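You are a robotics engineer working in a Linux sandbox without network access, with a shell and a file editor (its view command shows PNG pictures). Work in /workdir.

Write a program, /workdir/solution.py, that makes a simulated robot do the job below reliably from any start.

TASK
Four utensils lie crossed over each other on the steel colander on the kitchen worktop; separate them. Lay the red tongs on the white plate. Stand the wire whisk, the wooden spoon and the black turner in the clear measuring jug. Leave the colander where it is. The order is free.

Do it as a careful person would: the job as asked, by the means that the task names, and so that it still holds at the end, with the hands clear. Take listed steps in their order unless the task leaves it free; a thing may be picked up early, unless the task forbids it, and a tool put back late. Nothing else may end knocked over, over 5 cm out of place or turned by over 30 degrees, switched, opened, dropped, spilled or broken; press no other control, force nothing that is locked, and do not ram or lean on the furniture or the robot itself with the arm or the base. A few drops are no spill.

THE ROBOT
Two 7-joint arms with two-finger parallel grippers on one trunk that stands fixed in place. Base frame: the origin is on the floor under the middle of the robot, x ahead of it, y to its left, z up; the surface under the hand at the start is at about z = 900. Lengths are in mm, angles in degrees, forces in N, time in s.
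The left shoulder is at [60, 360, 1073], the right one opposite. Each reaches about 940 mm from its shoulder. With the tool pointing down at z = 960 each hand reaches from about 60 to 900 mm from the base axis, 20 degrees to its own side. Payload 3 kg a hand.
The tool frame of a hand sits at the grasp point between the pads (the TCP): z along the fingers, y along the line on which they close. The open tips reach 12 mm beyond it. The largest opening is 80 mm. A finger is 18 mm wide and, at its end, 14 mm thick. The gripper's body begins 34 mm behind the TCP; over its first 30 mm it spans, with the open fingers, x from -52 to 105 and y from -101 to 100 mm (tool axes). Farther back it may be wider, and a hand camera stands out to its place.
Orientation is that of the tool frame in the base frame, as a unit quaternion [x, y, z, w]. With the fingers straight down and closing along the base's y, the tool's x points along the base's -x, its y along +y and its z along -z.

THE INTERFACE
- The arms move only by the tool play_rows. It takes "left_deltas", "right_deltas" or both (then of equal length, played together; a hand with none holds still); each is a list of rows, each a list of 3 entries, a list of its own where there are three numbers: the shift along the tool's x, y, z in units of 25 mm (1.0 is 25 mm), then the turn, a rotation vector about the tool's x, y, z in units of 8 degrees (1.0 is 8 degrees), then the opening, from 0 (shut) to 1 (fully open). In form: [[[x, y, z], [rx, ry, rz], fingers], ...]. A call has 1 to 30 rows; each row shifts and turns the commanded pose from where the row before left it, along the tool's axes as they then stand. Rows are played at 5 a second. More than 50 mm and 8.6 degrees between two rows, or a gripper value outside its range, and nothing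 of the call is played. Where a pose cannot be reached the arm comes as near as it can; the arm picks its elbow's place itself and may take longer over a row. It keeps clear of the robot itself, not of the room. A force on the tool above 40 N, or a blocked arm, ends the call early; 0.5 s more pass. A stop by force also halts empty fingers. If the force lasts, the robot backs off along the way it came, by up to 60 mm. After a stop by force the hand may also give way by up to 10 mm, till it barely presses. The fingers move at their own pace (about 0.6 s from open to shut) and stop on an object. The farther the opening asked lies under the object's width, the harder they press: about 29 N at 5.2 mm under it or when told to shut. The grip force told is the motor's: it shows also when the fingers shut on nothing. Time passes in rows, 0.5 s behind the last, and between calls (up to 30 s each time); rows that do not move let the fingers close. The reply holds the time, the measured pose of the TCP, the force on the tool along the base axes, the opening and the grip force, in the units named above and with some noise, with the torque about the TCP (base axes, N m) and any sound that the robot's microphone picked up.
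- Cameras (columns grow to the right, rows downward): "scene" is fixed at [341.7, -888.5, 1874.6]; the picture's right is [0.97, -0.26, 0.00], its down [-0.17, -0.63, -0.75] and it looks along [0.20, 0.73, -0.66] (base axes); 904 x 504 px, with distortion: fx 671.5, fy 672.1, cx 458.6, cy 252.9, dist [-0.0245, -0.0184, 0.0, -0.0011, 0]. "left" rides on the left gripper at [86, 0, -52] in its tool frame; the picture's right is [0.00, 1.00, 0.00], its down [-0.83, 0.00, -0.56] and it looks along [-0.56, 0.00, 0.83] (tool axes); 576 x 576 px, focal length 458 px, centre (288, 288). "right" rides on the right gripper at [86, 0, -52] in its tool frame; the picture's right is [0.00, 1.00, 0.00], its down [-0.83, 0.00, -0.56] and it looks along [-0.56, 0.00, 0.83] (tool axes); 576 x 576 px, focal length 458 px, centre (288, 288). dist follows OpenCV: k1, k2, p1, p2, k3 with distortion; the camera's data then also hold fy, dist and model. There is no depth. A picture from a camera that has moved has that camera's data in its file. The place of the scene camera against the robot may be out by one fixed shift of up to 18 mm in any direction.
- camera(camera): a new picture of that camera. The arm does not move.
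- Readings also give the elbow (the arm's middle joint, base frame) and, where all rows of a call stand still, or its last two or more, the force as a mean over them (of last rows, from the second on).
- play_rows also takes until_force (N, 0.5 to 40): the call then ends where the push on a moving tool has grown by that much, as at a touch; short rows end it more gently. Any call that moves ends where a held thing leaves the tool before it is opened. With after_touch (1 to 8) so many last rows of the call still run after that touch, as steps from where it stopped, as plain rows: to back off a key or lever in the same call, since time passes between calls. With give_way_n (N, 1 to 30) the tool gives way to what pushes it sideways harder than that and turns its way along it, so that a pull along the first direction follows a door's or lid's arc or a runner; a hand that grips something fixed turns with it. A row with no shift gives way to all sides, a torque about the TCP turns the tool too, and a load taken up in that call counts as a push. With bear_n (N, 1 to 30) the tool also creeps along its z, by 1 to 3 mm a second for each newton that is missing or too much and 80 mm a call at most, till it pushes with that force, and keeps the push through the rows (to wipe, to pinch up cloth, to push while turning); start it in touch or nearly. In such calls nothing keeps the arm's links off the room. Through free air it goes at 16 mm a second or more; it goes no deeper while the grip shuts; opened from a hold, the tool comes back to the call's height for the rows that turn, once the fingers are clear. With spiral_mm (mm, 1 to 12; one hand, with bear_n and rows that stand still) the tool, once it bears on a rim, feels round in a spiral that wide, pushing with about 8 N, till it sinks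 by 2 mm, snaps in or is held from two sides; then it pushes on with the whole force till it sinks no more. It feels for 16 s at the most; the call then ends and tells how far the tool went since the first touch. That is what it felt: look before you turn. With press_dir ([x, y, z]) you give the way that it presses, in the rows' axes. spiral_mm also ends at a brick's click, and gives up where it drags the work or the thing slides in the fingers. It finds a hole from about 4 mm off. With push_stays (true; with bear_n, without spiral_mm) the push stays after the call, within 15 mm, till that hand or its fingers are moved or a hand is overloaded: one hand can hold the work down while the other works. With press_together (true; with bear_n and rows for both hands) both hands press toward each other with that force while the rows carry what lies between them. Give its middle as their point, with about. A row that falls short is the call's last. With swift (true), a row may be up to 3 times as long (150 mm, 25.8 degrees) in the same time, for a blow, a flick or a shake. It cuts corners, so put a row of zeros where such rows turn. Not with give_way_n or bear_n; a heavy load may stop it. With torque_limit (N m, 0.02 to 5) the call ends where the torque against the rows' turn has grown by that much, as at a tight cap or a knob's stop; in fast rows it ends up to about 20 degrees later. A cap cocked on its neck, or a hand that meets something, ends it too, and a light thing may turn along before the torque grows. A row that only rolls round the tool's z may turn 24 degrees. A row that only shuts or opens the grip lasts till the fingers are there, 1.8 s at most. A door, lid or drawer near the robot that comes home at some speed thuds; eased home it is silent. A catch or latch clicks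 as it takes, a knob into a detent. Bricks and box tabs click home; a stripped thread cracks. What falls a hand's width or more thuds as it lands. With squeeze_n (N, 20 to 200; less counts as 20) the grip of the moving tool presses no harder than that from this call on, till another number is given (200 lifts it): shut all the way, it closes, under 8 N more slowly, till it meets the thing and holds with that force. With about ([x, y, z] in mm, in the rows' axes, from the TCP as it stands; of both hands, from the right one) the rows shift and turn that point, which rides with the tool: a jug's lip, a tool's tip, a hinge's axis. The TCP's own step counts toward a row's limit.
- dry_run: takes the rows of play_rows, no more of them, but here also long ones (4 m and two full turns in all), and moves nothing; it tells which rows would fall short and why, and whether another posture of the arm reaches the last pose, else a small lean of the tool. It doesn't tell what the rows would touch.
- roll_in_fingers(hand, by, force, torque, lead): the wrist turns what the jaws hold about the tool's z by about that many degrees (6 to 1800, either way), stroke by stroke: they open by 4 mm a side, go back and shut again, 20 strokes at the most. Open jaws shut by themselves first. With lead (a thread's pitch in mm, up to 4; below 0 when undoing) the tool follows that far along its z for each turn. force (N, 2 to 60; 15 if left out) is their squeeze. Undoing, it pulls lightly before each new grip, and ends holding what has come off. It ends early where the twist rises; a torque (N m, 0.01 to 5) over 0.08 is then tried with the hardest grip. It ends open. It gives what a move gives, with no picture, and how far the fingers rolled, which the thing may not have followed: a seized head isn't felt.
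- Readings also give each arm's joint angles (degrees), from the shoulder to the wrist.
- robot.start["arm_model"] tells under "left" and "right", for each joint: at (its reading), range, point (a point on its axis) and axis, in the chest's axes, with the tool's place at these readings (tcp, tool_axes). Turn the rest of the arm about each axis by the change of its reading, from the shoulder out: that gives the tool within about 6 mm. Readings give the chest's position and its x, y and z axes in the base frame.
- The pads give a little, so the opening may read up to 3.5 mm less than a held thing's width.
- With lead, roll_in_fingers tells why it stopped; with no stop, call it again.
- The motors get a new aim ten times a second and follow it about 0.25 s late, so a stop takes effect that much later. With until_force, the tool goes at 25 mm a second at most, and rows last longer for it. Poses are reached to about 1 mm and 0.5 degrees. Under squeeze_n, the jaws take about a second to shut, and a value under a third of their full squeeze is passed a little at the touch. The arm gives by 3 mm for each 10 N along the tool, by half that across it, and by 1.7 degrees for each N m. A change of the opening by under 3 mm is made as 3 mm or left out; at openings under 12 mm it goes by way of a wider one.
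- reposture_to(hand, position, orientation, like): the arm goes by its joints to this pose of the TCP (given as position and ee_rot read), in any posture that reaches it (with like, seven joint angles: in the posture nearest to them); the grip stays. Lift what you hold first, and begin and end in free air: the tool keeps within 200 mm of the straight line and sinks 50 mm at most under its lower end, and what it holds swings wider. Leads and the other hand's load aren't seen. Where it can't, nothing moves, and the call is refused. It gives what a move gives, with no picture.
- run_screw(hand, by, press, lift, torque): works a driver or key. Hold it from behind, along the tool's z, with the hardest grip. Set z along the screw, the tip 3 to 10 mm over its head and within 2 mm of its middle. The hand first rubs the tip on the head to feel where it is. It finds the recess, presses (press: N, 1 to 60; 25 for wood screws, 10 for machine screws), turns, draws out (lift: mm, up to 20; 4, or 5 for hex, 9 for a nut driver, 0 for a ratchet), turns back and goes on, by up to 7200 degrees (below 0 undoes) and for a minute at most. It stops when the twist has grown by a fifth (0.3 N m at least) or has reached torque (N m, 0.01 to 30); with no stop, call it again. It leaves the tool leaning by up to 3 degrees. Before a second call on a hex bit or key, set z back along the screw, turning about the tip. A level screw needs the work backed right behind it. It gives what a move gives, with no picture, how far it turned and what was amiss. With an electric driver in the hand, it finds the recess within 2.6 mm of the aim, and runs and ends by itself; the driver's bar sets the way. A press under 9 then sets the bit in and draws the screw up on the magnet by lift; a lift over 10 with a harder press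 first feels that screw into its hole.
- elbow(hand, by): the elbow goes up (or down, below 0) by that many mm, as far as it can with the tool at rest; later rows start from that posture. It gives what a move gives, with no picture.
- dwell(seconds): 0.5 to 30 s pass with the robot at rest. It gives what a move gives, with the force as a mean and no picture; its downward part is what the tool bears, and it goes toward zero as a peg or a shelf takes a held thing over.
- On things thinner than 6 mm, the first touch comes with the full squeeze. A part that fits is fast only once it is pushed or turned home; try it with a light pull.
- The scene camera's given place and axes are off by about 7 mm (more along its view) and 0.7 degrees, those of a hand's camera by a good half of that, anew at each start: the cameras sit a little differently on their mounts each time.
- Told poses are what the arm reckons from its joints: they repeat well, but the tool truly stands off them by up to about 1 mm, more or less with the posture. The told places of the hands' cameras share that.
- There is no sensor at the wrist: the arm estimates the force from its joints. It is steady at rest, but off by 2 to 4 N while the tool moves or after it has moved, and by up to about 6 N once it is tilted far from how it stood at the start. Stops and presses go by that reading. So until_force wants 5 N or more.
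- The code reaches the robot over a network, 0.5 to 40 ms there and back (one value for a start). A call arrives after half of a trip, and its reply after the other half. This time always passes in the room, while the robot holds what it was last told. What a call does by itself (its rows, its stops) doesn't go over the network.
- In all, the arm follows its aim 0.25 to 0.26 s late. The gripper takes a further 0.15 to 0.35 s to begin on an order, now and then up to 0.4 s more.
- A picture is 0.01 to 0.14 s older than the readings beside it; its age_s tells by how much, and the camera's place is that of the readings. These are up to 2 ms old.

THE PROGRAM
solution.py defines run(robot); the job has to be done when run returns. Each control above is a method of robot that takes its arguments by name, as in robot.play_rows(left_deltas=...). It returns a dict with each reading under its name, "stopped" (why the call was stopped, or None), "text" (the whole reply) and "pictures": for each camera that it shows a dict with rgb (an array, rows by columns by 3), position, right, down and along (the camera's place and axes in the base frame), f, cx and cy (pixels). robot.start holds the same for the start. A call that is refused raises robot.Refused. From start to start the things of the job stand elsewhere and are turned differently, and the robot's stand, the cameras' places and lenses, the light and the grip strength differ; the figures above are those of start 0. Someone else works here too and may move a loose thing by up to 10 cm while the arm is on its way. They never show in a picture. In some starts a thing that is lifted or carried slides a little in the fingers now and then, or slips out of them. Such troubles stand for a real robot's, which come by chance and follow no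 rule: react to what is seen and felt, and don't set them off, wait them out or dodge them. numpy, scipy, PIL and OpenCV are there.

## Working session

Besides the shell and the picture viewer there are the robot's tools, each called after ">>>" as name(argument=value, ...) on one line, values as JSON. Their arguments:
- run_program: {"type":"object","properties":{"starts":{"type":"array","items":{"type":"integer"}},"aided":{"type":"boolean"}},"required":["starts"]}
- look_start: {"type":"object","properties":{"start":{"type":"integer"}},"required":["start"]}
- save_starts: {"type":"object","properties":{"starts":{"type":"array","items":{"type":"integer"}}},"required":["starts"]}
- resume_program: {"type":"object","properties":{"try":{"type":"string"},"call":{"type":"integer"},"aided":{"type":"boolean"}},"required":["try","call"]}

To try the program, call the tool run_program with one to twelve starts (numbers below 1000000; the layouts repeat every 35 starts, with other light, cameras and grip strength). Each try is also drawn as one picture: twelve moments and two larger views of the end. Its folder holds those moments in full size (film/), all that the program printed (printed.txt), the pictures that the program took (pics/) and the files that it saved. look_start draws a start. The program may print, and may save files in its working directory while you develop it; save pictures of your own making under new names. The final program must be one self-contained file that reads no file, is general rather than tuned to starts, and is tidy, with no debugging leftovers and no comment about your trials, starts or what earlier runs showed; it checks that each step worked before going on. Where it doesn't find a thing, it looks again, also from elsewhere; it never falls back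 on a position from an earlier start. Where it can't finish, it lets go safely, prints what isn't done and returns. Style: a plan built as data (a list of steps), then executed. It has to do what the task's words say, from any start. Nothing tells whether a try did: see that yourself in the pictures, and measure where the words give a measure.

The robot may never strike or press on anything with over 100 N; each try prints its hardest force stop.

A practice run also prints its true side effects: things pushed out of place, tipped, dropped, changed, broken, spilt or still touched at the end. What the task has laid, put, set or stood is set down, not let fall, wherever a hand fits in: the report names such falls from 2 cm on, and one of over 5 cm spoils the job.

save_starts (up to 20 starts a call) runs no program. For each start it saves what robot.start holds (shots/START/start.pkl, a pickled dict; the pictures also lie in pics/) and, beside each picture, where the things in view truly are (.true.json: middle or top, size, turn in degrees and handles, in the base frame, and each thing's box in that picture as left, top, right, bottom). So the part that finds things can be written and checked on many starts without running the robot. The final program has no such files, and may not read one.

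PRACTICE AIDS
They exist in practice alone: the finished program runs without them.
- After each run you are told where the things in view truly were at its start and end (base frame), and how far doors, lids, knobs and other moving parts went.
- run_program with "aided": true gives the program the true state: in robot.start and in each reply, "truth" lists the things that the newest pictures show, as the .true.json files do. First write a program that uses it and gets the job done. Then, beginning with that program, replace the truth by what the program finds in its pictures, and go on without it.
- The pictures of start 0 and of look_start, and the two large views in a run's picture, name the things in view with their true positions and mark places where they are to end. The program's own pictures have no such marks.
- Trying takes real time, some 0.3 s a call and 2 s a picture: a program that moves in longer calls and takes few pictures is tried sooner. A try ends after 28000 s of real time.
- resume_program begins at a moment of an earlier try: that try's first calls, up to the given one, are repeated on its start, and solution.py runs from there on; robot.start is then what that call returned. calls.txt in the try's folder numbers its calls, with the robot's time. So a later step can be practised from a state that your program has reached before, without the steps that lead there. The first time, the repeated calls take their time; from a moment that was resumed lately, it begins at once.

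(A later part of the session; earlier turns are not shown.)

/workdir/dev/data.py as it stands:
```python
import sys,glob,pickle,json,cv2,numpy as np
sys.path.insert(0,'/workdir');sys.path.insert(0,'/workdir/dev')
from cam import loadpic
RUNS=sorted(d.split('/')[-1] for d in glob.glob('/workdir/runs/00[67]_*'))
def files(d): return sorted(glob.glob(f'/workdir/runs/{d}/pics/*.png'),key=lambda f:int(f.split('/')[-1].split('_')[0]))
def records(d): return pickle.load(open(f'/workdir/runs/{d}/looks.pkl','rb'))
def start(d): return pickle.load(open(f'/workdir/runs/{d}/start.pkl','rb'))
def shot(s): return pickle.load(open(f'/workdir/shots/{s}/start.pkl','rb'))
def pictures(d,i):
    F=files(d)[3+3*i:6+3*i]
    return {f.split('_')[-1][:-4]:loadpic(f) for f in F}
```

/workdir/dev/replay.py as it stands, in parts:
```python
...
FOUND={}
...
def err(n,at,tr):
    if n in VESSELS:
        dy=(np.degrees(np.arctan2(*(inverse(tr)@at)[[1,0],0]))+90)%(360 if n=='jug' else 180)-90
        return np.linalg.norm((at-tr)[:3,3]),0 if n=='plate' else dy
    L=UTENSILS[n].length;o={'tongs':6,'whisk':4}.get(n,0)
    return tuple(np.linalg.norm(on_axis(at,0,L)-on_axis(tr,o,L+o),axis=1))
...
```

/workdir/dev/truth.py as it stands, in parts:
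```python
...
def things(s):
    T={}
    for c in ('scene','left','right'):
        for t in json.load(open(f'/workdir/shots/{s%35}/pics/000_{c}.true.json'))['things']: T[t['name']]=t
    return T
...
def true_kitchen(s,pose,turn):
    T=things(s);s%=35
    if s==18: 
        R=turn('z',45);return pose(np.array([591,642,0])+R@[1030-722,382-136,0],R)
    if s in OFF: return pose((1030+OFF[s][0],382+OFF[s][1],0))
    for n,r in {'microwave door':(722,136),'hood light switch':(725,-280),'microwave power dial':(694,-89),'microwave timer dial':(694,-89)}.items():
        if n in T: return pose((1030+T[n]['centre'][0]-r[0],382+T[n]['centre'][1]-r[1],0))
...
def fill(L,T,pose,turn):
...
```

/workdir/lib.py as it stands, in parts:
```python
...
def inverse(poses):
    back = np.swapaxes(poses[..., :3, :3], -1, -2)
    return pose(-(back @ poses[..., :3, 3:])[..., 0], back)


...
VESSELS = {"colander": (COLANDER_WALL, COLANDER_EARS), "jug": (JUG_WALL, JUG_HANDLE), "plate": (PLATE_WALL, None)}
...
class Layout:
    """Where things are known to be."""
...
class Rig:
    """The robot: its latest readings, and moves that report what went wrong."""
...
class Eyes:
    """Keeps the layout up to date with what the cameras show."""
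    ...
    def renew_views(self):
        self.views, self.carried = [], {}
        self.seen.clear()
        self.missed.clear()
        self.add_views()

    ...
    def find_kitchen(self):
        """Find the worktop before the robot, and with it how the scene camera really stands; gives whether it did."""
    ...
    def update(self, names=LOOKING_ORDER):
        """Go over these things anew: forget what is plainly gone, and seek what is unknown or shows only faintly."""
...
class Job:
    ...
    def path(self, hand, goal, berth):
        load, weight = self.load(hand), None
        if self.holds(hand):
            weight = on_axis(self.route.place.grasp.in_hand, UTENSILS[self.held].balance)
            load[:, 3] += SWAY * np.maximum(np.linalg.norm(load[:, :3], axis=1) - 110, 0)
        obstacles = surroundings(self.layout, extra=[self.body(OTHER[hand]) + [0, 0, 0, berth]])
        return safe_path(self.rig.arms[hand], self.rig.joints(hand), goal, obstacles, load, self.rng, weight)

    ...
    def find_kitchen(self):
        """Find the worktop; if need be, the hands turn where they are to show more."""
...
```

View /workdir/runs/008_start0/film.png

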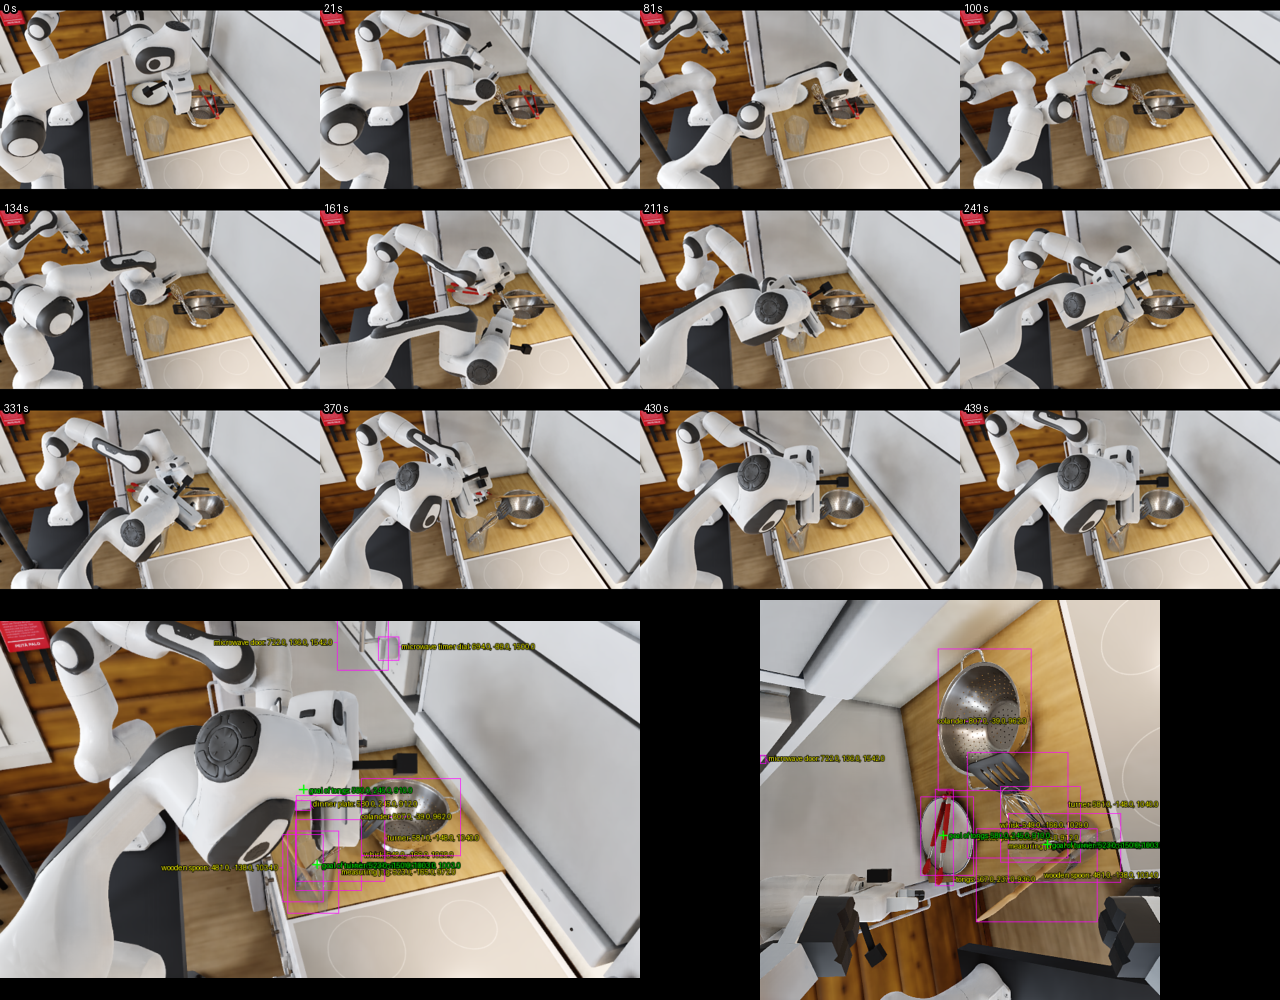

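```bash
cd /workdir && cat dev/truth.py && ls shots | tr '\n' ' ' && ls shots/0 shots/0/* | head -30 && for s in 3 5; do grep -E 'route|width|TROUBLE|CHANGE|STOPPED|real|SOUND' runs/008_start$s/log.txt | grep -v choose_ | tr '\n' ';'; echo; done
```

```text
import json,pickle,numpy as np
NAMES={'tongs':'tongs','whisk':'whisk','wooden spoon':'spoon','turner':'turner'}
def things(s):
    T={}
    for c in ('scene','left','right'):
        for t in json.load(open(f'/workdir/shots/{s%35}/pics/000_{c}.true.json'))['things']: T[t['name']]=t
    return T
OFF={1:(150,-100),13:(150,-100),28:(100,-100),31:(100,-100),32:(100,-50)}
def true_kitchen(s,pose,turn):
    T=things(s);s%=35
    if s==18: 
        R=turn('z',45);return pose(np.array([591,642,0])+R@[1030-722,382-136,0],R)
    if s in OFF: return pose((1030+OFF[s][0],382+OFF[s][1],0))
    for n,r in {'microwave door':(722,136),'hood light switch':(725,-280),'microwave power dial':(694,-89),'microwave timer dial':(694,-89)}.items():
        if n in T: return pose((1030+T[n]['centre'][0]-r[0],382+T[n]['centre'][1]-r[1],0))
def true_utensil(t,pose,turn):
    n=NAMES[t['name']];c=np.array(t['centre']);h=np.array(t['handles'][0])
    if n=='tongs':
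        R=turn('ZY',t['yaw'],1.5);return pose(h-R[:,0]*129,R)
    x=c-h+[0,0,{'whisk':0,'spoon':-1,'turner':1}[n]];x/=np.linalg.norm(x)
    if n=='whisk' and abs(x[2])<0.5: x=turn('ZY',t['yaw'],-np.degrees(np.arcsin(x[2])))[:,0]
    y=np.cross([0,0,1],x);y/=np.linalg.norm(y);R=np.column_stack([x,y,np.cross(x,y)])
    return pose(h-x*{'whisk':65,'spoon':90,'turner':58}[n],R)
def fill(L,T,pose,turn):
    if 'colander' in T: L.things['colander']=pose(T['colander']['centre'][:2]+[0],turn('z',T['colander']['yaw']))
    if 'measuring jug' in T:
        R=turn('z',T['measuring jug']['yaw']);L.things['jug']=pose(np.array(T['measuring jug']['centre'][:2]+[0])-15*R[:,0],R)
    if 'dinner plate' in T: L.things['plate']=pose(T['dinner plate']['centre'][:2]+[0])
    for k,n in NAMES.items():
        if k in T: L.things[n]=true_utensil(T[k],pose,turn)
    return L
0 1 10 11 12 13 14 15 16 17 18 19 2 20 21 22 23 24 25 26 27 28 29 3 30 31 32 33 34 35 36 4 5 6 7 8 9 shots/0/start.pkl

shots/0:
pics
start.pkl

shots/0/pics:
000_left.json
000_left.png
000_left.true.json
000_right.json
000_right.png
000_right.true.json
000_scene.json
000_scene.png
000_scene.true.json
  route r155p-30r0:0.3 plate 1.4 cpu 3;  width 11.2 of 42.55;  route r250p0r40:2.7 jug 2.0 cpu 11;  width 49.6 of 58;  route r250p0r40:2.7 jug 1.3 cpu 7;  route r250p0r40:2.7 jug 1.4 cpu 7;  route r200p10r20:2.8 jug 4.9 cpu 3;  width 9.9 of 12;  route r141p20r0:0.2 spare spot 2.3 cpu 7;  width 8.3 of 9.5;  CHANGE the turner was laid down for a new grasp;  route r202p-10r0:0.7 jug 3.5 cpu 2;  width 8.6 of 9.5;  route r202p-10r0:0.7 jug 3.8 cpu 3;real 1599 cpu 232;
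  route r155p-20r0:0.2 plate 0.8 cpu 2;  width 11.5 of 42.55;  route r230p-10r30:1.8 jug 1.8 cpu 13;  width 54.2 of 56;  route r181p-10r10:0.5 jug 3.8 cpu 4;  width 10.1 of 12;  route r181p-10r20:0.9 jug 3.9 cpu 3;  width 8.4 of 9.5;real 1170 cpu 171;
```

```bash
cd /workdir && cat > dev/look0.py <<'EOF'
import sys,time;sys.path.insert(0,'/workdir/dev')
from data import *
from lib import *
import truth as TR
from replay import FOUND,err
np.set_printoptions(precision=1,suppress=True,linewidth=200)
class Fake:
    def __init__(s,k): s.start=shot(k)
    def camera(s,camera): return {'pictures':{camera:s.start['pictures'][camera]}}
def one(k):
    rig=Rig(Fake(k));lay=Layout();FOUND.clear();eyes=Eyes(rig,lay);eyes.renew_views();ok=eyes.find_kitchen()
    out=f"{k} pads {[round(float(f.quality),2) for f in FOUND['pads']]} kq {FOUND['kitchen'][-1].quality:.2f}/{FOUND['kitchen'][-1].shown:.2f}"
    if not ok: return out+' NO KITCHEN'
    d=inverse(TR.true_kitchen(k,pose,turn))@lay.kitchen;out+=f" err {d[:2,3]} {np.degrees(d[1,0]):.1f}"
    eyes.update(VESSELS);T=TR.fill(Layout(),TR.things(k),pose,turn).things
    for n in VESSELS:
        out+=f" |{n[:2]} "+('NONE' if n not in lay.things else 'e%.0f,%.0f'%err(n,lay.things[n],T[n]) if n in T else 'notruth')+f" q{FOUND[n][-1].quality*100:.0f}/{FOUND[n][-1].shown:.1f}"
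    return out
if __name__=='__main__':
    cv2.setNumThreads(1)
    for k in map(int,sys.argv[1:]) if len(sys.argv)>1 else range(37): print(one(k),flush=True)
EOF
export OMP_NUM_THREADS=1 OPENBLAS_NUM_THREADS=1; nohup python3 dev/look0.py > /tmp/look0.txt 2>&1 &
sleep 25; cat /tmp/look0.txt
```

```text
0 pads [0.73, 0.75] kq 0.45/0.86 err [-2.6  0.4] 0.1 |co e4,-36 q25/1.3 |ju e1,165 q48/1.0 |pl e3,0 q86/1.2
1 pads [0.67, 0.26] kq 0.16/0.91 err [-14.7   4.7] 0.5 |co e12,-1 q20/1.5 |ju e13,11 q27/1.1 |pl e1,0 q63/1.3
2 pads [0.65, 0.59] kq 0.51/0.93 err [ 1.1 -2.1] -0.1 |co e4,-5 q21/1.6 |ju e1,200 q32/1.6 |pl e3,0 q80/1.7
```

>>> run_program(starts=[1,2,4,6,7,8,9,10,11,12,13,14], aided=true)

```text
start 1: the program did not end by itself; ended at 16 s after 11 calls; force stops 0; side effects: none; picture: runs/009_start1/film.png
truly, at the start (base frame, mm): tongs middle [785.0, -85.0, 1048.0], turned -90.0 degrees; dinner plate middle [730.0, 145.0, 912.0], turned -90.0 degrees; whisk middle [899.0, -87.0, 1044.0], turned -79.0 degrees; measuring jug middle [777.0, -280.0, 972.0], turned -178.0 degrees; wooden spoon middle [810.0, -140.0, 1032.0], turned 0.0 degrees; turner middle [811.0, -51.0, 1032.0], turned 0.0 degrees; colander middle [810.0, -90.0, 962.0], turned 0.0 degrees
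truly, at the end (base frame, mm): tongs middle [785.0, -85.0, 1048.0], turned -90.0 degrees; dinner plate middle [730.0, 145.0, 912.0], turned -90.0 degrees; whisk middle [899.0, -87.0, 1044.0], turned -79.0 degrees; measuring jug middle [777.0, -280.0, 972.0], turned -178.0 degrees; wooden spoon middle [810.0, -140.0, 1032.0], turned 0.0 degrees; turner middle [811.0, -51.0, 1032.0], turned 0.0 degrees; colander middle [810.0, -90.0, 962.0], turned 0.0 degrees; microwave timer dial middle [844.0, -189.0, 1500.0], turned to 0.0 degrees (shut 0.0, open 300.0); microwave door middle [872.0, 36.0, 1542.0], turned to 0.0 degrees (shut 0.0, open 100.0)
truly, parts that move: microwave timer dial turns from 0 (shut) to 300 (open) degrees: 0 at the start, 0 to 0 on the way, 0 at the end; front left hob knob turns from 0 (shut) to 240 (open) degrees: 0 at the start, 0 to 0 on the way, 0 at the end; back left hob knob turns from 0 (shut) to 240 (open) degrees: 0 at the start, 0 to 0 on the way, 0 at the end; oven function knob turns from 0 (shut) to 120 (open) degrees: 0 at the start, 0 to 0 on the way, 0 at the end; microwave door turns from 0 (shut) to 100 (open) degrees: 0 at the start, 0 to 0 on the way, 0 at the end

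start 2: the program did not end by itself; ended at 2 s after 4 calls; force stops 0; side effects: none; picture: runs/009_start2/film.png
truly, at the start (base frame, mm): tongs middle [932.0, -174.0, 1048.0], turned 170.0 degrees; dinner plate middle [730.0, 145.0, 912.0], turned -90.0 degrees; whisk middle [910.0, -286.0, 1044.0], turned -179.0 degrees; measuring jug middle [666.0, -261.0, 972.0], turned 18.0 degrees; wooden spoon middle [874.0, -189.0, 1032.0], turned -100.0 degrees; turner middle [962.0, -206.0, 1032.0], turned -100.0 degrees; colander middle [923.0, -198.0, 962.0], turned -100.0 degrees; hood light switch middle [875.0, -380.0, 1395.0], turned to 7.0 degrees (shut -7.0, open 7.0)
truly, at the end (base frame, mm): tongs middle [932.0, -174.0, 1048.0], turned 170.0 degrees; dinner plate middle [730.0, 145.0, 912.0], turned -90.0 degrees; whisk middle [910.0, -286.0, 1044.0], turned -179.0 degrees; measuring jug middle [666.0, -261.0, 972.0], turned 18.0 degrees; wooden spoon middle [874.0, -189.0, 1032.0], turned -100.0 degrees; turner middle [962.0, -206.0, 1032.0], turned -100.0 degrees; colander middle [923.0, -198.0, 962.0], turned -100.0 degrees; hood light switch middle [875.0, -380.0, 1395.0], turned to 7.0 degrees (shut -7.0, open 7.0); front left hob knob middle [573.0, -385.0, 815.0], turned to 0.0 degrees (shut 0.0, open 240.0); back left hob knob middle [573.0, -440.0, 815.0], turned to 0.0 degrees (shut 0.0, open 240.0)
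truly, parts that move: hood light switch turns from -7 (shut) to 7 (open) degrees: 7 at the start, 7 to 7 on the way, 7 at the end; front left hob knob turns from 0 (shut) to 240 (open) degrees: 0 at the start, 0 to 0 on the way, 0 at the end; back left hob knob turns from 0 (shut) to 240 (open) degrees: 0 at the start, 0 to 0 on the way, 0 at the end; oven function knob turns from 0 (shut) to 120 (open) degrees: 0 at the start, 0 to 0 on the way, 0 at the end

start 4: the program did not end by itself; ended at 19 s after 12 calls; force stops 0; side effects: none; picture: runs/009_start4/film.png
truly, at the start (base frame, mm): tongs middle [916.0, -67.0, 1048.0], turned 90.0 degrees; dinner plate middle [672.0, 216.0, 912.0], turned -10.0 degrees; whisk middle [802.0, -64.0, 1044.0], turned 101.0 degrees; measuring jug middle [614.0, -198.0, 972.0], turned -36.0 degrees; wooden spoon middle [891.0, -13.0, 1032.0], turned 180.0 degrees; turner middle [890.0, -102.0, 1032.0], turned 179.0 degrees; colander middle [891.0, -62.0, 962.0], turned 180.0 degrees; microwave door middle [822.0, 86.0, 1542.0], turned to 0.0 degrees (shut 0.0, open 100.0)
truly, at the end (base frame, mm): tongs middle [916.0, -67.0, 1048.0], turned 90.0 degrees; dinner plate middle [672.0, 216.0, 912.0], turned -10.0 degrees; whisk middle [802.0, -64.0, 1044.0], turned 101.0 degrees; measuring jug middle [614.0, -198.0, 972.0], turned -36.0 degrees; wooden spoon middle [891.0, -13.0, 1032.0], turned 180.0 degrees; turner middle [890.0, -102.0, 1032.0], turned 179.0 degrees; colander middle [891.0, -62.0, 962.0], turned 180.0 degrees; microwave door middle [822.0, 86.0, 1542.0], turned to 0.0 degrees (shut 0.0, open 100.0)
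truly, parts that move: microwave door turns from 0 (shut) to 100 (open) degrees: 0 at the start, 0 to 0 on the way, 0 at the end; front left hob knob turns from 0 (shut) to 240 (open) degrees: 0 at the start, 0 to 0 on the way, 0 at the end; back left hob knob turns from 0 (shut) to 240 (open) degrees: 0 at the start, 0 to 0 on the way, 0 at the end; top kitchen drawer slides from 0 (shut) to 410 (open) mm: 0 at the start, 0 to 0 on the way, 0 at the end

start 6: the simulator could not run this start; take another

start 7: the simulator could not run this start; take another

start 8: the program did not end by itself; ended at 16 s after 11 calls; force stops 0; side effects: none; picture: runs/009_start8/film.png
truly, at the start (base frame, mm): tongs middle [785.0, -85.0, 1048.0], turned -90.0 degrees; dinner plate middle [850.0, 177.0, 912.0], turned 0.0 degrees; whisk middle [899.0, -87.0, 1044.0], turned -79.0 degrees; measuring jug middle [674.0, -265.0, 972.0], turned -90.0 degrees; wooden spoon middle [810.0, -140.0, 1032.0], turned 0.0 degrees; turner middle [811.0, -51.0, 1032.0], turned 0.0 degrees; colander middle [810.0, -90.0, 962.0], turned 0.0 degrees; microwave timer dial middle [844.0, -189.0, 1500.0], turned to 0.0 degrees (shut 0.0, open 300.0); microwave power dial middle [844.0, -189.0, 1590.0], turned to 180.0 degrees (shut 0.0, open 180.0)
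truly, at the end (base frame, mm): tongs middle [785.0, -85.0, 1048.0], turned -90.0 degrees; dinner plate middle [850.0, 177.0, 912.0], turned 0.0 degrees; whisk middle [899.0, -87.0, 1044.0], turned -79.0 degrees; measuring jug middle [674.0, -265.0, 972.0], turned -90.0 degrees; wooden spoon middle [810.0, -140.0, 1032.0], turned 0.0 degrees; turner middle [811.0, -51.0, 1032.0], turned 0.0 degrees; colander middle [810.0, -90.0, 962.0], turned 0.0 degrees; microwave timer dial middle [844.0, -189.0, 1500.0], turned to 0.0 degrees (shut 0.0, open 300.0); microwave door middle [872.0, 36.0, 1542.0], turned to 0.0 degrees (shut 0.0, open 100.0); microwave power dial middle [844.0, -189.0, 1590.0], turned to 180.0 degrees (shut 0.0, open 180.0)
truly, parts that move: microwave timer dial turns from 0 (shut) to 300 (open) degrees: 0 at the start, 0 to 0 on the way, 0 at the end; microwave power dial turns from 0 (shut) to 180 (open) degrees: 180 at the start, 180 to 180 on the way, 180 at the end; front left hob knob turns from 0 (shut) to 240 (open) degrees: 0 at the start, 0 to 0 on the way, 0 at the end; back left hob knob turns from 0 (shut) to 240 (open) degrees: 0 at the start, 0 to 0 on the way, 0 at the end; oven function knob turns from 0 (shut) to 120 (open) degrees: 0 at the start, 0 to 0 on the way, 0 at the end; microwave door turns from 0 (shut) to 100 (open) degrees: 0 at the start, 0 to 0 on the way, 0 at the end

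start 9: the program did not end by itself; ended at 17 s after 11 calls; force stops 0; side effects: none; picture: runs/009_start9/film.png
truly, at the start (base frame, mm): tongs middle [735.0, -35.0, 1048.0], turned -90.0 degrees; dinner plate middle [711.0, 220.0, 912.0], turned -88.0 degrees; whisk middle [832.0, -40.0, 1042.0], turned -96.0 degrees; measuring jug middle [829.0, -218.0, 972.0], turned -171.0 degrees; wooden spoon middle [760.0, -90.0, 1032.0], turned 0.0 degrees; turner middle [761.0, -1.0, 1032.0], turned 0.0 degrees; colander middle [760.0, -40.0, 962.0], turned 0.0 degrees; hood light switch middle [825.0, -330.0, 1395.0], turned to 7.0 degrees (shut -7.0, open 7.0); microwave door middle [822.0, 86.0, 1542.0], turned to 0.0 degrees (shut 0.0, open 100.0)
truly, at the end (base frame, mm): tongs middle [735.0, -35.0, 1048.0], turned -90.0 degrees; dinner plate middle [711.0, 220.0, 912.0], turned -88.0 degrees; whisk middle [832.0, -40.0, 1042.0], turned -96.0 degrees; measuring jug middle [829.0, -218.0, 972.0], turned -171.0 degrees; wooden spoon middle [760.0, -90.0, 1032.0], turned 0.0 degrees; turner middle [761.0, -1.0, 1032.0], turned 0.0 degrees; colander middle [760.0, -40.0, 962.0], turned 0.0 degrees; hood light switch middle [825.0, -330.0, 1395.0], turned to 7.0 degrees (shut -7.0, open 7.0); microwave door middle [822.0, 86.0, 1542.0], turned to 0.0 degrees (shut 0.0, open 100.0)
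truly, parts that move: hood light switch turns from -7 (shut) to 7 (open) degrees: 7 at the start, 7 to 7 on the way, 7 at the end; microwave door turns from 0 (shut) to 100 (open) degrees: 0 at the start, 0 to 0 on the way, 0 at the end; front left hob knob turns from 0 (shut) to 240 (open) degrees: 0 at the start, 0 to 0 on the way, 0 at the end; back left hob knob turns from 0 (shut) to 240 (open) degrees: 0 at the start, 0 to 0 on the way, 0 at the end; oven function knob turns from 0 (shut) to 120 (open) degrees: 0 at the start, 0 to 0 on the way, 0 at the end

start 10: the simulator could not run this start; take another

start 11: the simulator could not run this start; take another

start 12: the simulator could not run this start; take another

start 13: the program ran to its end; ended at 374 s after 200 calls; force stops 0; side effects: none; picture: runs/009_start13/film.png
truly, at the start (base frame, mm): tongs middle [785.0, -85.0, 1048.0], turned -90.0 degrees; dinner plate middle [815.0, 173.0, 912.0], turned 11.0 degrees; whisk middle [899.0, -87.0, 1044.0], turned -79.0 degrees; measuring jug middle [674.0, -265.0, 972.0], turned -90.0 degrees; wooden spoon middle [810.0, -139.0, 1032.0], turned 0.0 degrees; turner middle [811.0, -50.0, 1032.0], turned 0.0 degrees; colander middle [810.0, -90.0, 962.0], turned 0.0 degrees; fridge door middle [563.0, 635.0, 1317.0], turned to 0.0 degrees (shut 0.0, open 82.0)
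truly, at the end (base frame, mm): tongs middle [780.0, 156.0, 934.0], turned 177.0 degrees; dinner plate middle [815.0, 173.0, 912.0], turned 11.0 degrees; whisk middle [678.0, -285.0, 1032.0], turned -38.0 degrees; measuring jug middle [674.0, -265.0, 972.0], turned -90.0 degrees; wooden spoon middle [634.0, -259.0, 1031.0], turned -147.0 degrees; turner middle [619.0, -252.0, 1049.0], turned -145.0 degrees; colander middle [810.0, -90.0, 962.0], turned 0.0 degrees; front left hob knob middle [573.0, -385.0, 815.0], turned to 0.0 degrees (shut 0.0, open 240.0); oven function knob middle [572.0, -508.0, 818.0], turned to 0.0 degrees (shut 0.0, open 120.0)
truly, parts that move: fridge door turns from 0 (shut) to 82 (open) degrees: 0 at the start, 0 to 0 on the way, 0 at the end; front left hob knob turns from 0 (shut) to 240 (open) degrees: 0 at the start, 0 to 0 on the way, 0 at the end; back left hob knob turns from 0 (shut) to 240 (open) degrees: 0 at the start, 0 to 0 on the way, 0 at the end; top kitchen drawer slides from 0 (shut) to 410 (open) mm: 0 at the start, 0 to 0 on the way, 0 at the end; middle kitchen drawer slides from 0 (shut) to 410 (open) mm: 0 at the start, 0 to 0 on the way, 0 at the end; hood light switch turns from -7 (shut) to 7 (open) degrees: 7 at the start, 7 to 7 on the way, 7 at the end; microwave door turns from 0 (shut) to 100 (open) degrees: 0 at the start, 0 to 0 on the way, 0 at the end; hood fan slider slides from 0 (shut) to 60 (open) mm: 0 at the start, 0 to 0 on the way, 0 at the end
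All four utensils are in place.

start 14: the simulator could not run this start; take another
```

```bash
cd /workdir; free -m; cat /sys/fs/cgroup/memory.max /sys/fs/cgroup/memory.peak /sys/fs/cgroup/memory.events 2>/dev/null; ls runs | grep 009; for s in 1 2 4 8 9; do echo == $s; ls runs/009_start$s; cat runs/009_start$s/printed.txt | tail -5; cut -c1-200 runs/009_start$s/log.txt | tail -3; done; cat /tmp/look0.txt; dmesg 2>/dev/null | tail -5
```

```text
               total        used        free      shared  buff/cache   available
Mem:            3984         358        3654          13         191        3626
Swap:              0           0           0
009_start1
009_start10
009_start11
009_start12
009_start13
009_start14
009_start2
009_start4
009_start6
009_start7
009_start8
009_start9
== 1
calls.txt
film
film.png
log.txt
pics
printed.txt
solution.py
start.pkl
#0 t0 survey
    E0 upd v3 t5 co e12,-1 q22/1.5|pl e1,0 q66/1.3|ju e13,11 q29/1.1
== 2
calls.txt
film
film.png
log.txt
pics
printed.txt
solution.py
start.pkl
#0 t0 survey
    E0 upd v3 t7 co e4,-5 q22/1.6|pl e3,0 q80/1.7|ju e1,200 q32/1.6
== 4
calls.txt
film
film.png
log.txt
pics
printed.txt
solution.py
start.pkl
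#0 t0 survey
    E0 upd v3 t5 co e2,-1 q20/2.1|pl e2,0 q78/1.7|ju e1,1 q31/1.6
== 8
calls.txt
film
film.png
log.txt
pics
printed.txt
solution.py
start.pkl
#0 t0 survey
    E0 upd v3 t5 co e4,2 q23/1.8|pl e7,0 q52/1.0|ju e1,-1 q36/1.4
    E1 upd v6 t24 co e2,0 m4 q29/4.2|pl e1,0 m7 q44/2.4>45/2.4>49/2.4|ju e2,-1 q44/3.1|sp e7,6 q35/4.2>32/4.2|tu e5,5 q24/3.7>-2/3.9|to e5,2 q39/4.1>-2/3.6|wh e14,21 q53/3.4>22/3.4
== 9
calls.txt
film
film.png
log.txt
pics
printed.txt
solution.py
start.pkl
#0 t0 survey
    E0 upd v3 t5 co e2,1 q34/1.5|pl e1,0 q69/1.2|ju e2,1 q44/1.6
0 pads [0.73, 0.75] kq 0.45/0.86 err [-2.6  0.4] 0.1 |co e4,-36 q25/1.3 |ju e1,165 q48/1.0 |pl e3,0 q86/1.2
1 pads [0.67, 0.26] kq 0.16/0.91 err [-14.7   4.7] 0.5 |co e12,-1 q20/1.5 |ju e13,11 q27/1.1 |pl e1,0 q63/1.3
2 pads [0.65, 0.59] kq 0.51/0.93 err [ 1.1 -2.1] -0.1 |co e4,-5 q21/1.6 |ju e1,200 q32/1.6 |pl e3,0 q80/1.7
3 pads [0.71, 0.7] kq 0.55/0.97 err [-3.3  1.4] 0.3 |co e1,1 q31/1.9 |ju e3,1 q43/1.6 |pl e1,0 q78/1.4
4 pads [0.67, 0.7] kq 0.59/1.01 err [-0.7  2.7] 0.1 |co e1,-1 q21/2.1 |ju e1,1 q31/1.7 |pl e2,0 q80/1.7
5 pads [0.65, 0.7] kq 0.70/0.89 err [-3.8  3. ] 0.6 |co e2,0 q25/1.7 |ju e2,0 q27/1.6 |pl e4,0 q77/1.4
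6 pads [0.65, 0.69] kq 0.45/1.00 err [-3.8 -0.2] 0.0 |co e4,-0 q18/1.6 |ju e3,3 q43/1.6 |pl e2,0 q74/1.3
7 pads [0.63, 0.64] kq 0.71/0.97 err [-14.5  -1.9] 0.2 |co e7,1 q23/2.0 |ju e9,-5 q33/1.6 |pl e6,0 q54/1.3
8 pads [0.71, 0.56] kq 0.64/0.94 err [-4.6  4.3] 0.3 |co e4,2 q22/1.8 |ju e7,-3 q30/1.4 |pl e7,0 q52/1.0
9 pads [0.67, 0.71] kq 0.69/0.90 err [-3.8  2.5] 0.1 |co e3,1 q34/1.5 |ju e2,1 q42/1.6 |pl e1,0 q76/1.2
10 pads [0.67, 0.66] kq 0.72/0.84 err [ 1.7 -4.1] -0.4 |co e2,10 q35/1.2 |ju e5,3 q41/1.4 |pl e4,0 q73/1.0
11 pads [0.7, 0.74] kq 0.63/0.93 err [-2.   0.5] 0.1 |co e2,4 q37/1.3 |ju e0,2 q44/1.4 |pl e3,0 q85/1.0
12 pads [0.69, 0.66] kq 0.52/0.72 err [-4.3  1.1] 0.4 |co e2,-0 q23/2.0 |ju e3,1 q50/1.9 |pl e2,0 q85/1.2
13 pads [0.71, 0.49] kq 0.70/0.90 err [-1.1  1.1] 0.1 |co e5,-2 q32/1.4 |ju e3,1 q41/1.6 |pl e4,0 q69/1.2
14 pads [0.64, 0.71] kq 0.71/0.99 err [  2.7 -11.1] -0.8 |co e3,1 q36/1.9 |ju e1,1 q28/1.3 |pl e4,0 q84/1.2
15 pads [0.65, 0.71] kq 0.74/0.89 err [-2.1 -0.5] 0.0 |co e3,-2 q27/1.4 |ju e3,-0 q29/1.3 |pl e1,0 q89/1.2
16 pads [0.62, 0.67] kq 0.76/0.89 err [-1.8  2.2] 0.2 |co e2,2 q28/1.7 |ju e1,1 q34/1.6 |pl e4,0 q71/1.5
17 pads [0.62, 0.67] kq 0.61/0.91 err [-2.6 -1.6] 0.0 |co e3,-3 q28/1.7 |ju e3,-43 q33/1.5 |pl e6,0 q72/1.3
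18 pads [0.76, 0.78] kq 0.47/0.78 err [-1.4 -1.7] 0.1 |co e3,2 q24/1.5 |ju e6,1 q38/2.1 |pl e1,0 q78/1.4
19 pads [0.71, 0.65] kq 0.60/0.98 err [ 3.2 -4.9] -0.7 |co e1,-0 q30/2.2 |ju e1,1 q42/1.6 |pl e3,0 q65/1.2
20 pads [0.71, 0.71] kq 0.72/0.91 err [-4.5  2.2] 0.4 |co e4,6 q32/1.4 |ju e2,0 q25/1.4 |pl e5,0 q88/1.0
21 pads [0.71, 0.74] kq 0.51/0.88 err [4.1 2. ] 0.1 |co e4,1 q23/2.1 |ju e1,1 q30/1.6 |pl e0,0 q83/1.6
22 pads [0.64, 0.52] kq 0.60/0.95 err [-6.3  4.6] 0.2 |co e6,-5 q21/1.7 |ju e4,1 q46/1.6 |pl e5,0 q86/1.5
23 pads [0.74, 0.67] kq 0.62/1.00 err [-0.7 -2.8] 0.2 |co e3,0 q32/2.3 |ju e3,2 q42/1.8 |pl e4,0 q82/1.3
24 pads [0.67, 0.79] kq 0.56/0.96 err [ 1.4 -3.5] -0.3 |co e5,-3 q27/1.6 |ju e2,37 q29/1.3 |pl e5,0 q74/1.0
25 pads [0.75, 0.68] kq 0.55/0.99 err [0.6 3.3] 0.1 |co NONE q13/1.5 |ju e2,-4 q28/1.3 |pl e4,0 q82/1.1
26 pads [0.7, 0.73] kq 0.60/0.95 err [ 1. -4.] -0.5 |co e3,0 q26/1.5 |ju e5,1 q26/1.3 |pl e1,0 q73/1.1
27 pads [0.61, 0.67] kq 0.66/1.00 err [-2.2 -0.2] 0.1 |co e6,-1 q24/1.8 |ju e4,1 q41/1.5 |pl e3,0 q83/1.8
28 pads [0.71, 0.67] kq 0.37/0.92 err [-2.6 -2. ] -0.0 |co e8,1 q26/1.5 |ju e4,1 q49/1.6 |pl e3,0 q86/1.3
29 pads [0.77, 0.7] kq 0.54/0.84 err [-11.1  -2.8] -0.1 |co e7,2 q27/1.5 |ju e3,1 q43/1.3 |pl e4,0 q70/1.3
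30 pads [0.74, 0.68] kq 0.59/0.93 err [-0.1 -1.3] -0.0 |co e2,2 q30/2.0 |ju e2,1 q40/1.6 |pl e5,0 q88/1.2
31 pads [0.74, 0.62] kq 0.72/1.00 err [-2.3 -2. ] -0.0 |co e4,2 q34/2.0 |ju e6,1 q46/1.6 |pl e3,0 q83/1.3
32 pads [0.75, 0.7] kq 0.67/1.03 err [-3.3 -3.2] 0.1 |co e4,1 q29/2.3 |ju e4,1 q26/1.7 |pl e6,0 q77/1.5
33 pads [0.75, 0.69] kq 0.26/0.74 err [-76.3  -1.8] -0.4 |co e1,-1 q23/1.9 |ju e2,-0 q36/1.7 |pl e3,0 q74/1.1
34 pads [0.7, 0.69] kq 0.55/1.00 err [-13.5  -3.1] -0.2 |co e9,3 q25/1.8 |ju e3,4 q42/1.9 |pl e6,0 q77/1.2
35 pads [0.74, 0.7] kq 0.62/0.85 err [-1.  -2.3] -0.1 |co e2,2 q24/1.8 |ju e4,0 q56/1.3 |pl e2,0 q86/1.4
36 pads [0.73, 0.67] kq 0.63/0.99 err [-4.7 -6.1] -0.6 |co e6,2 q24/2.1 |ju e3,-0 q21/1.5 |pl e4,0 q76/1.5
```

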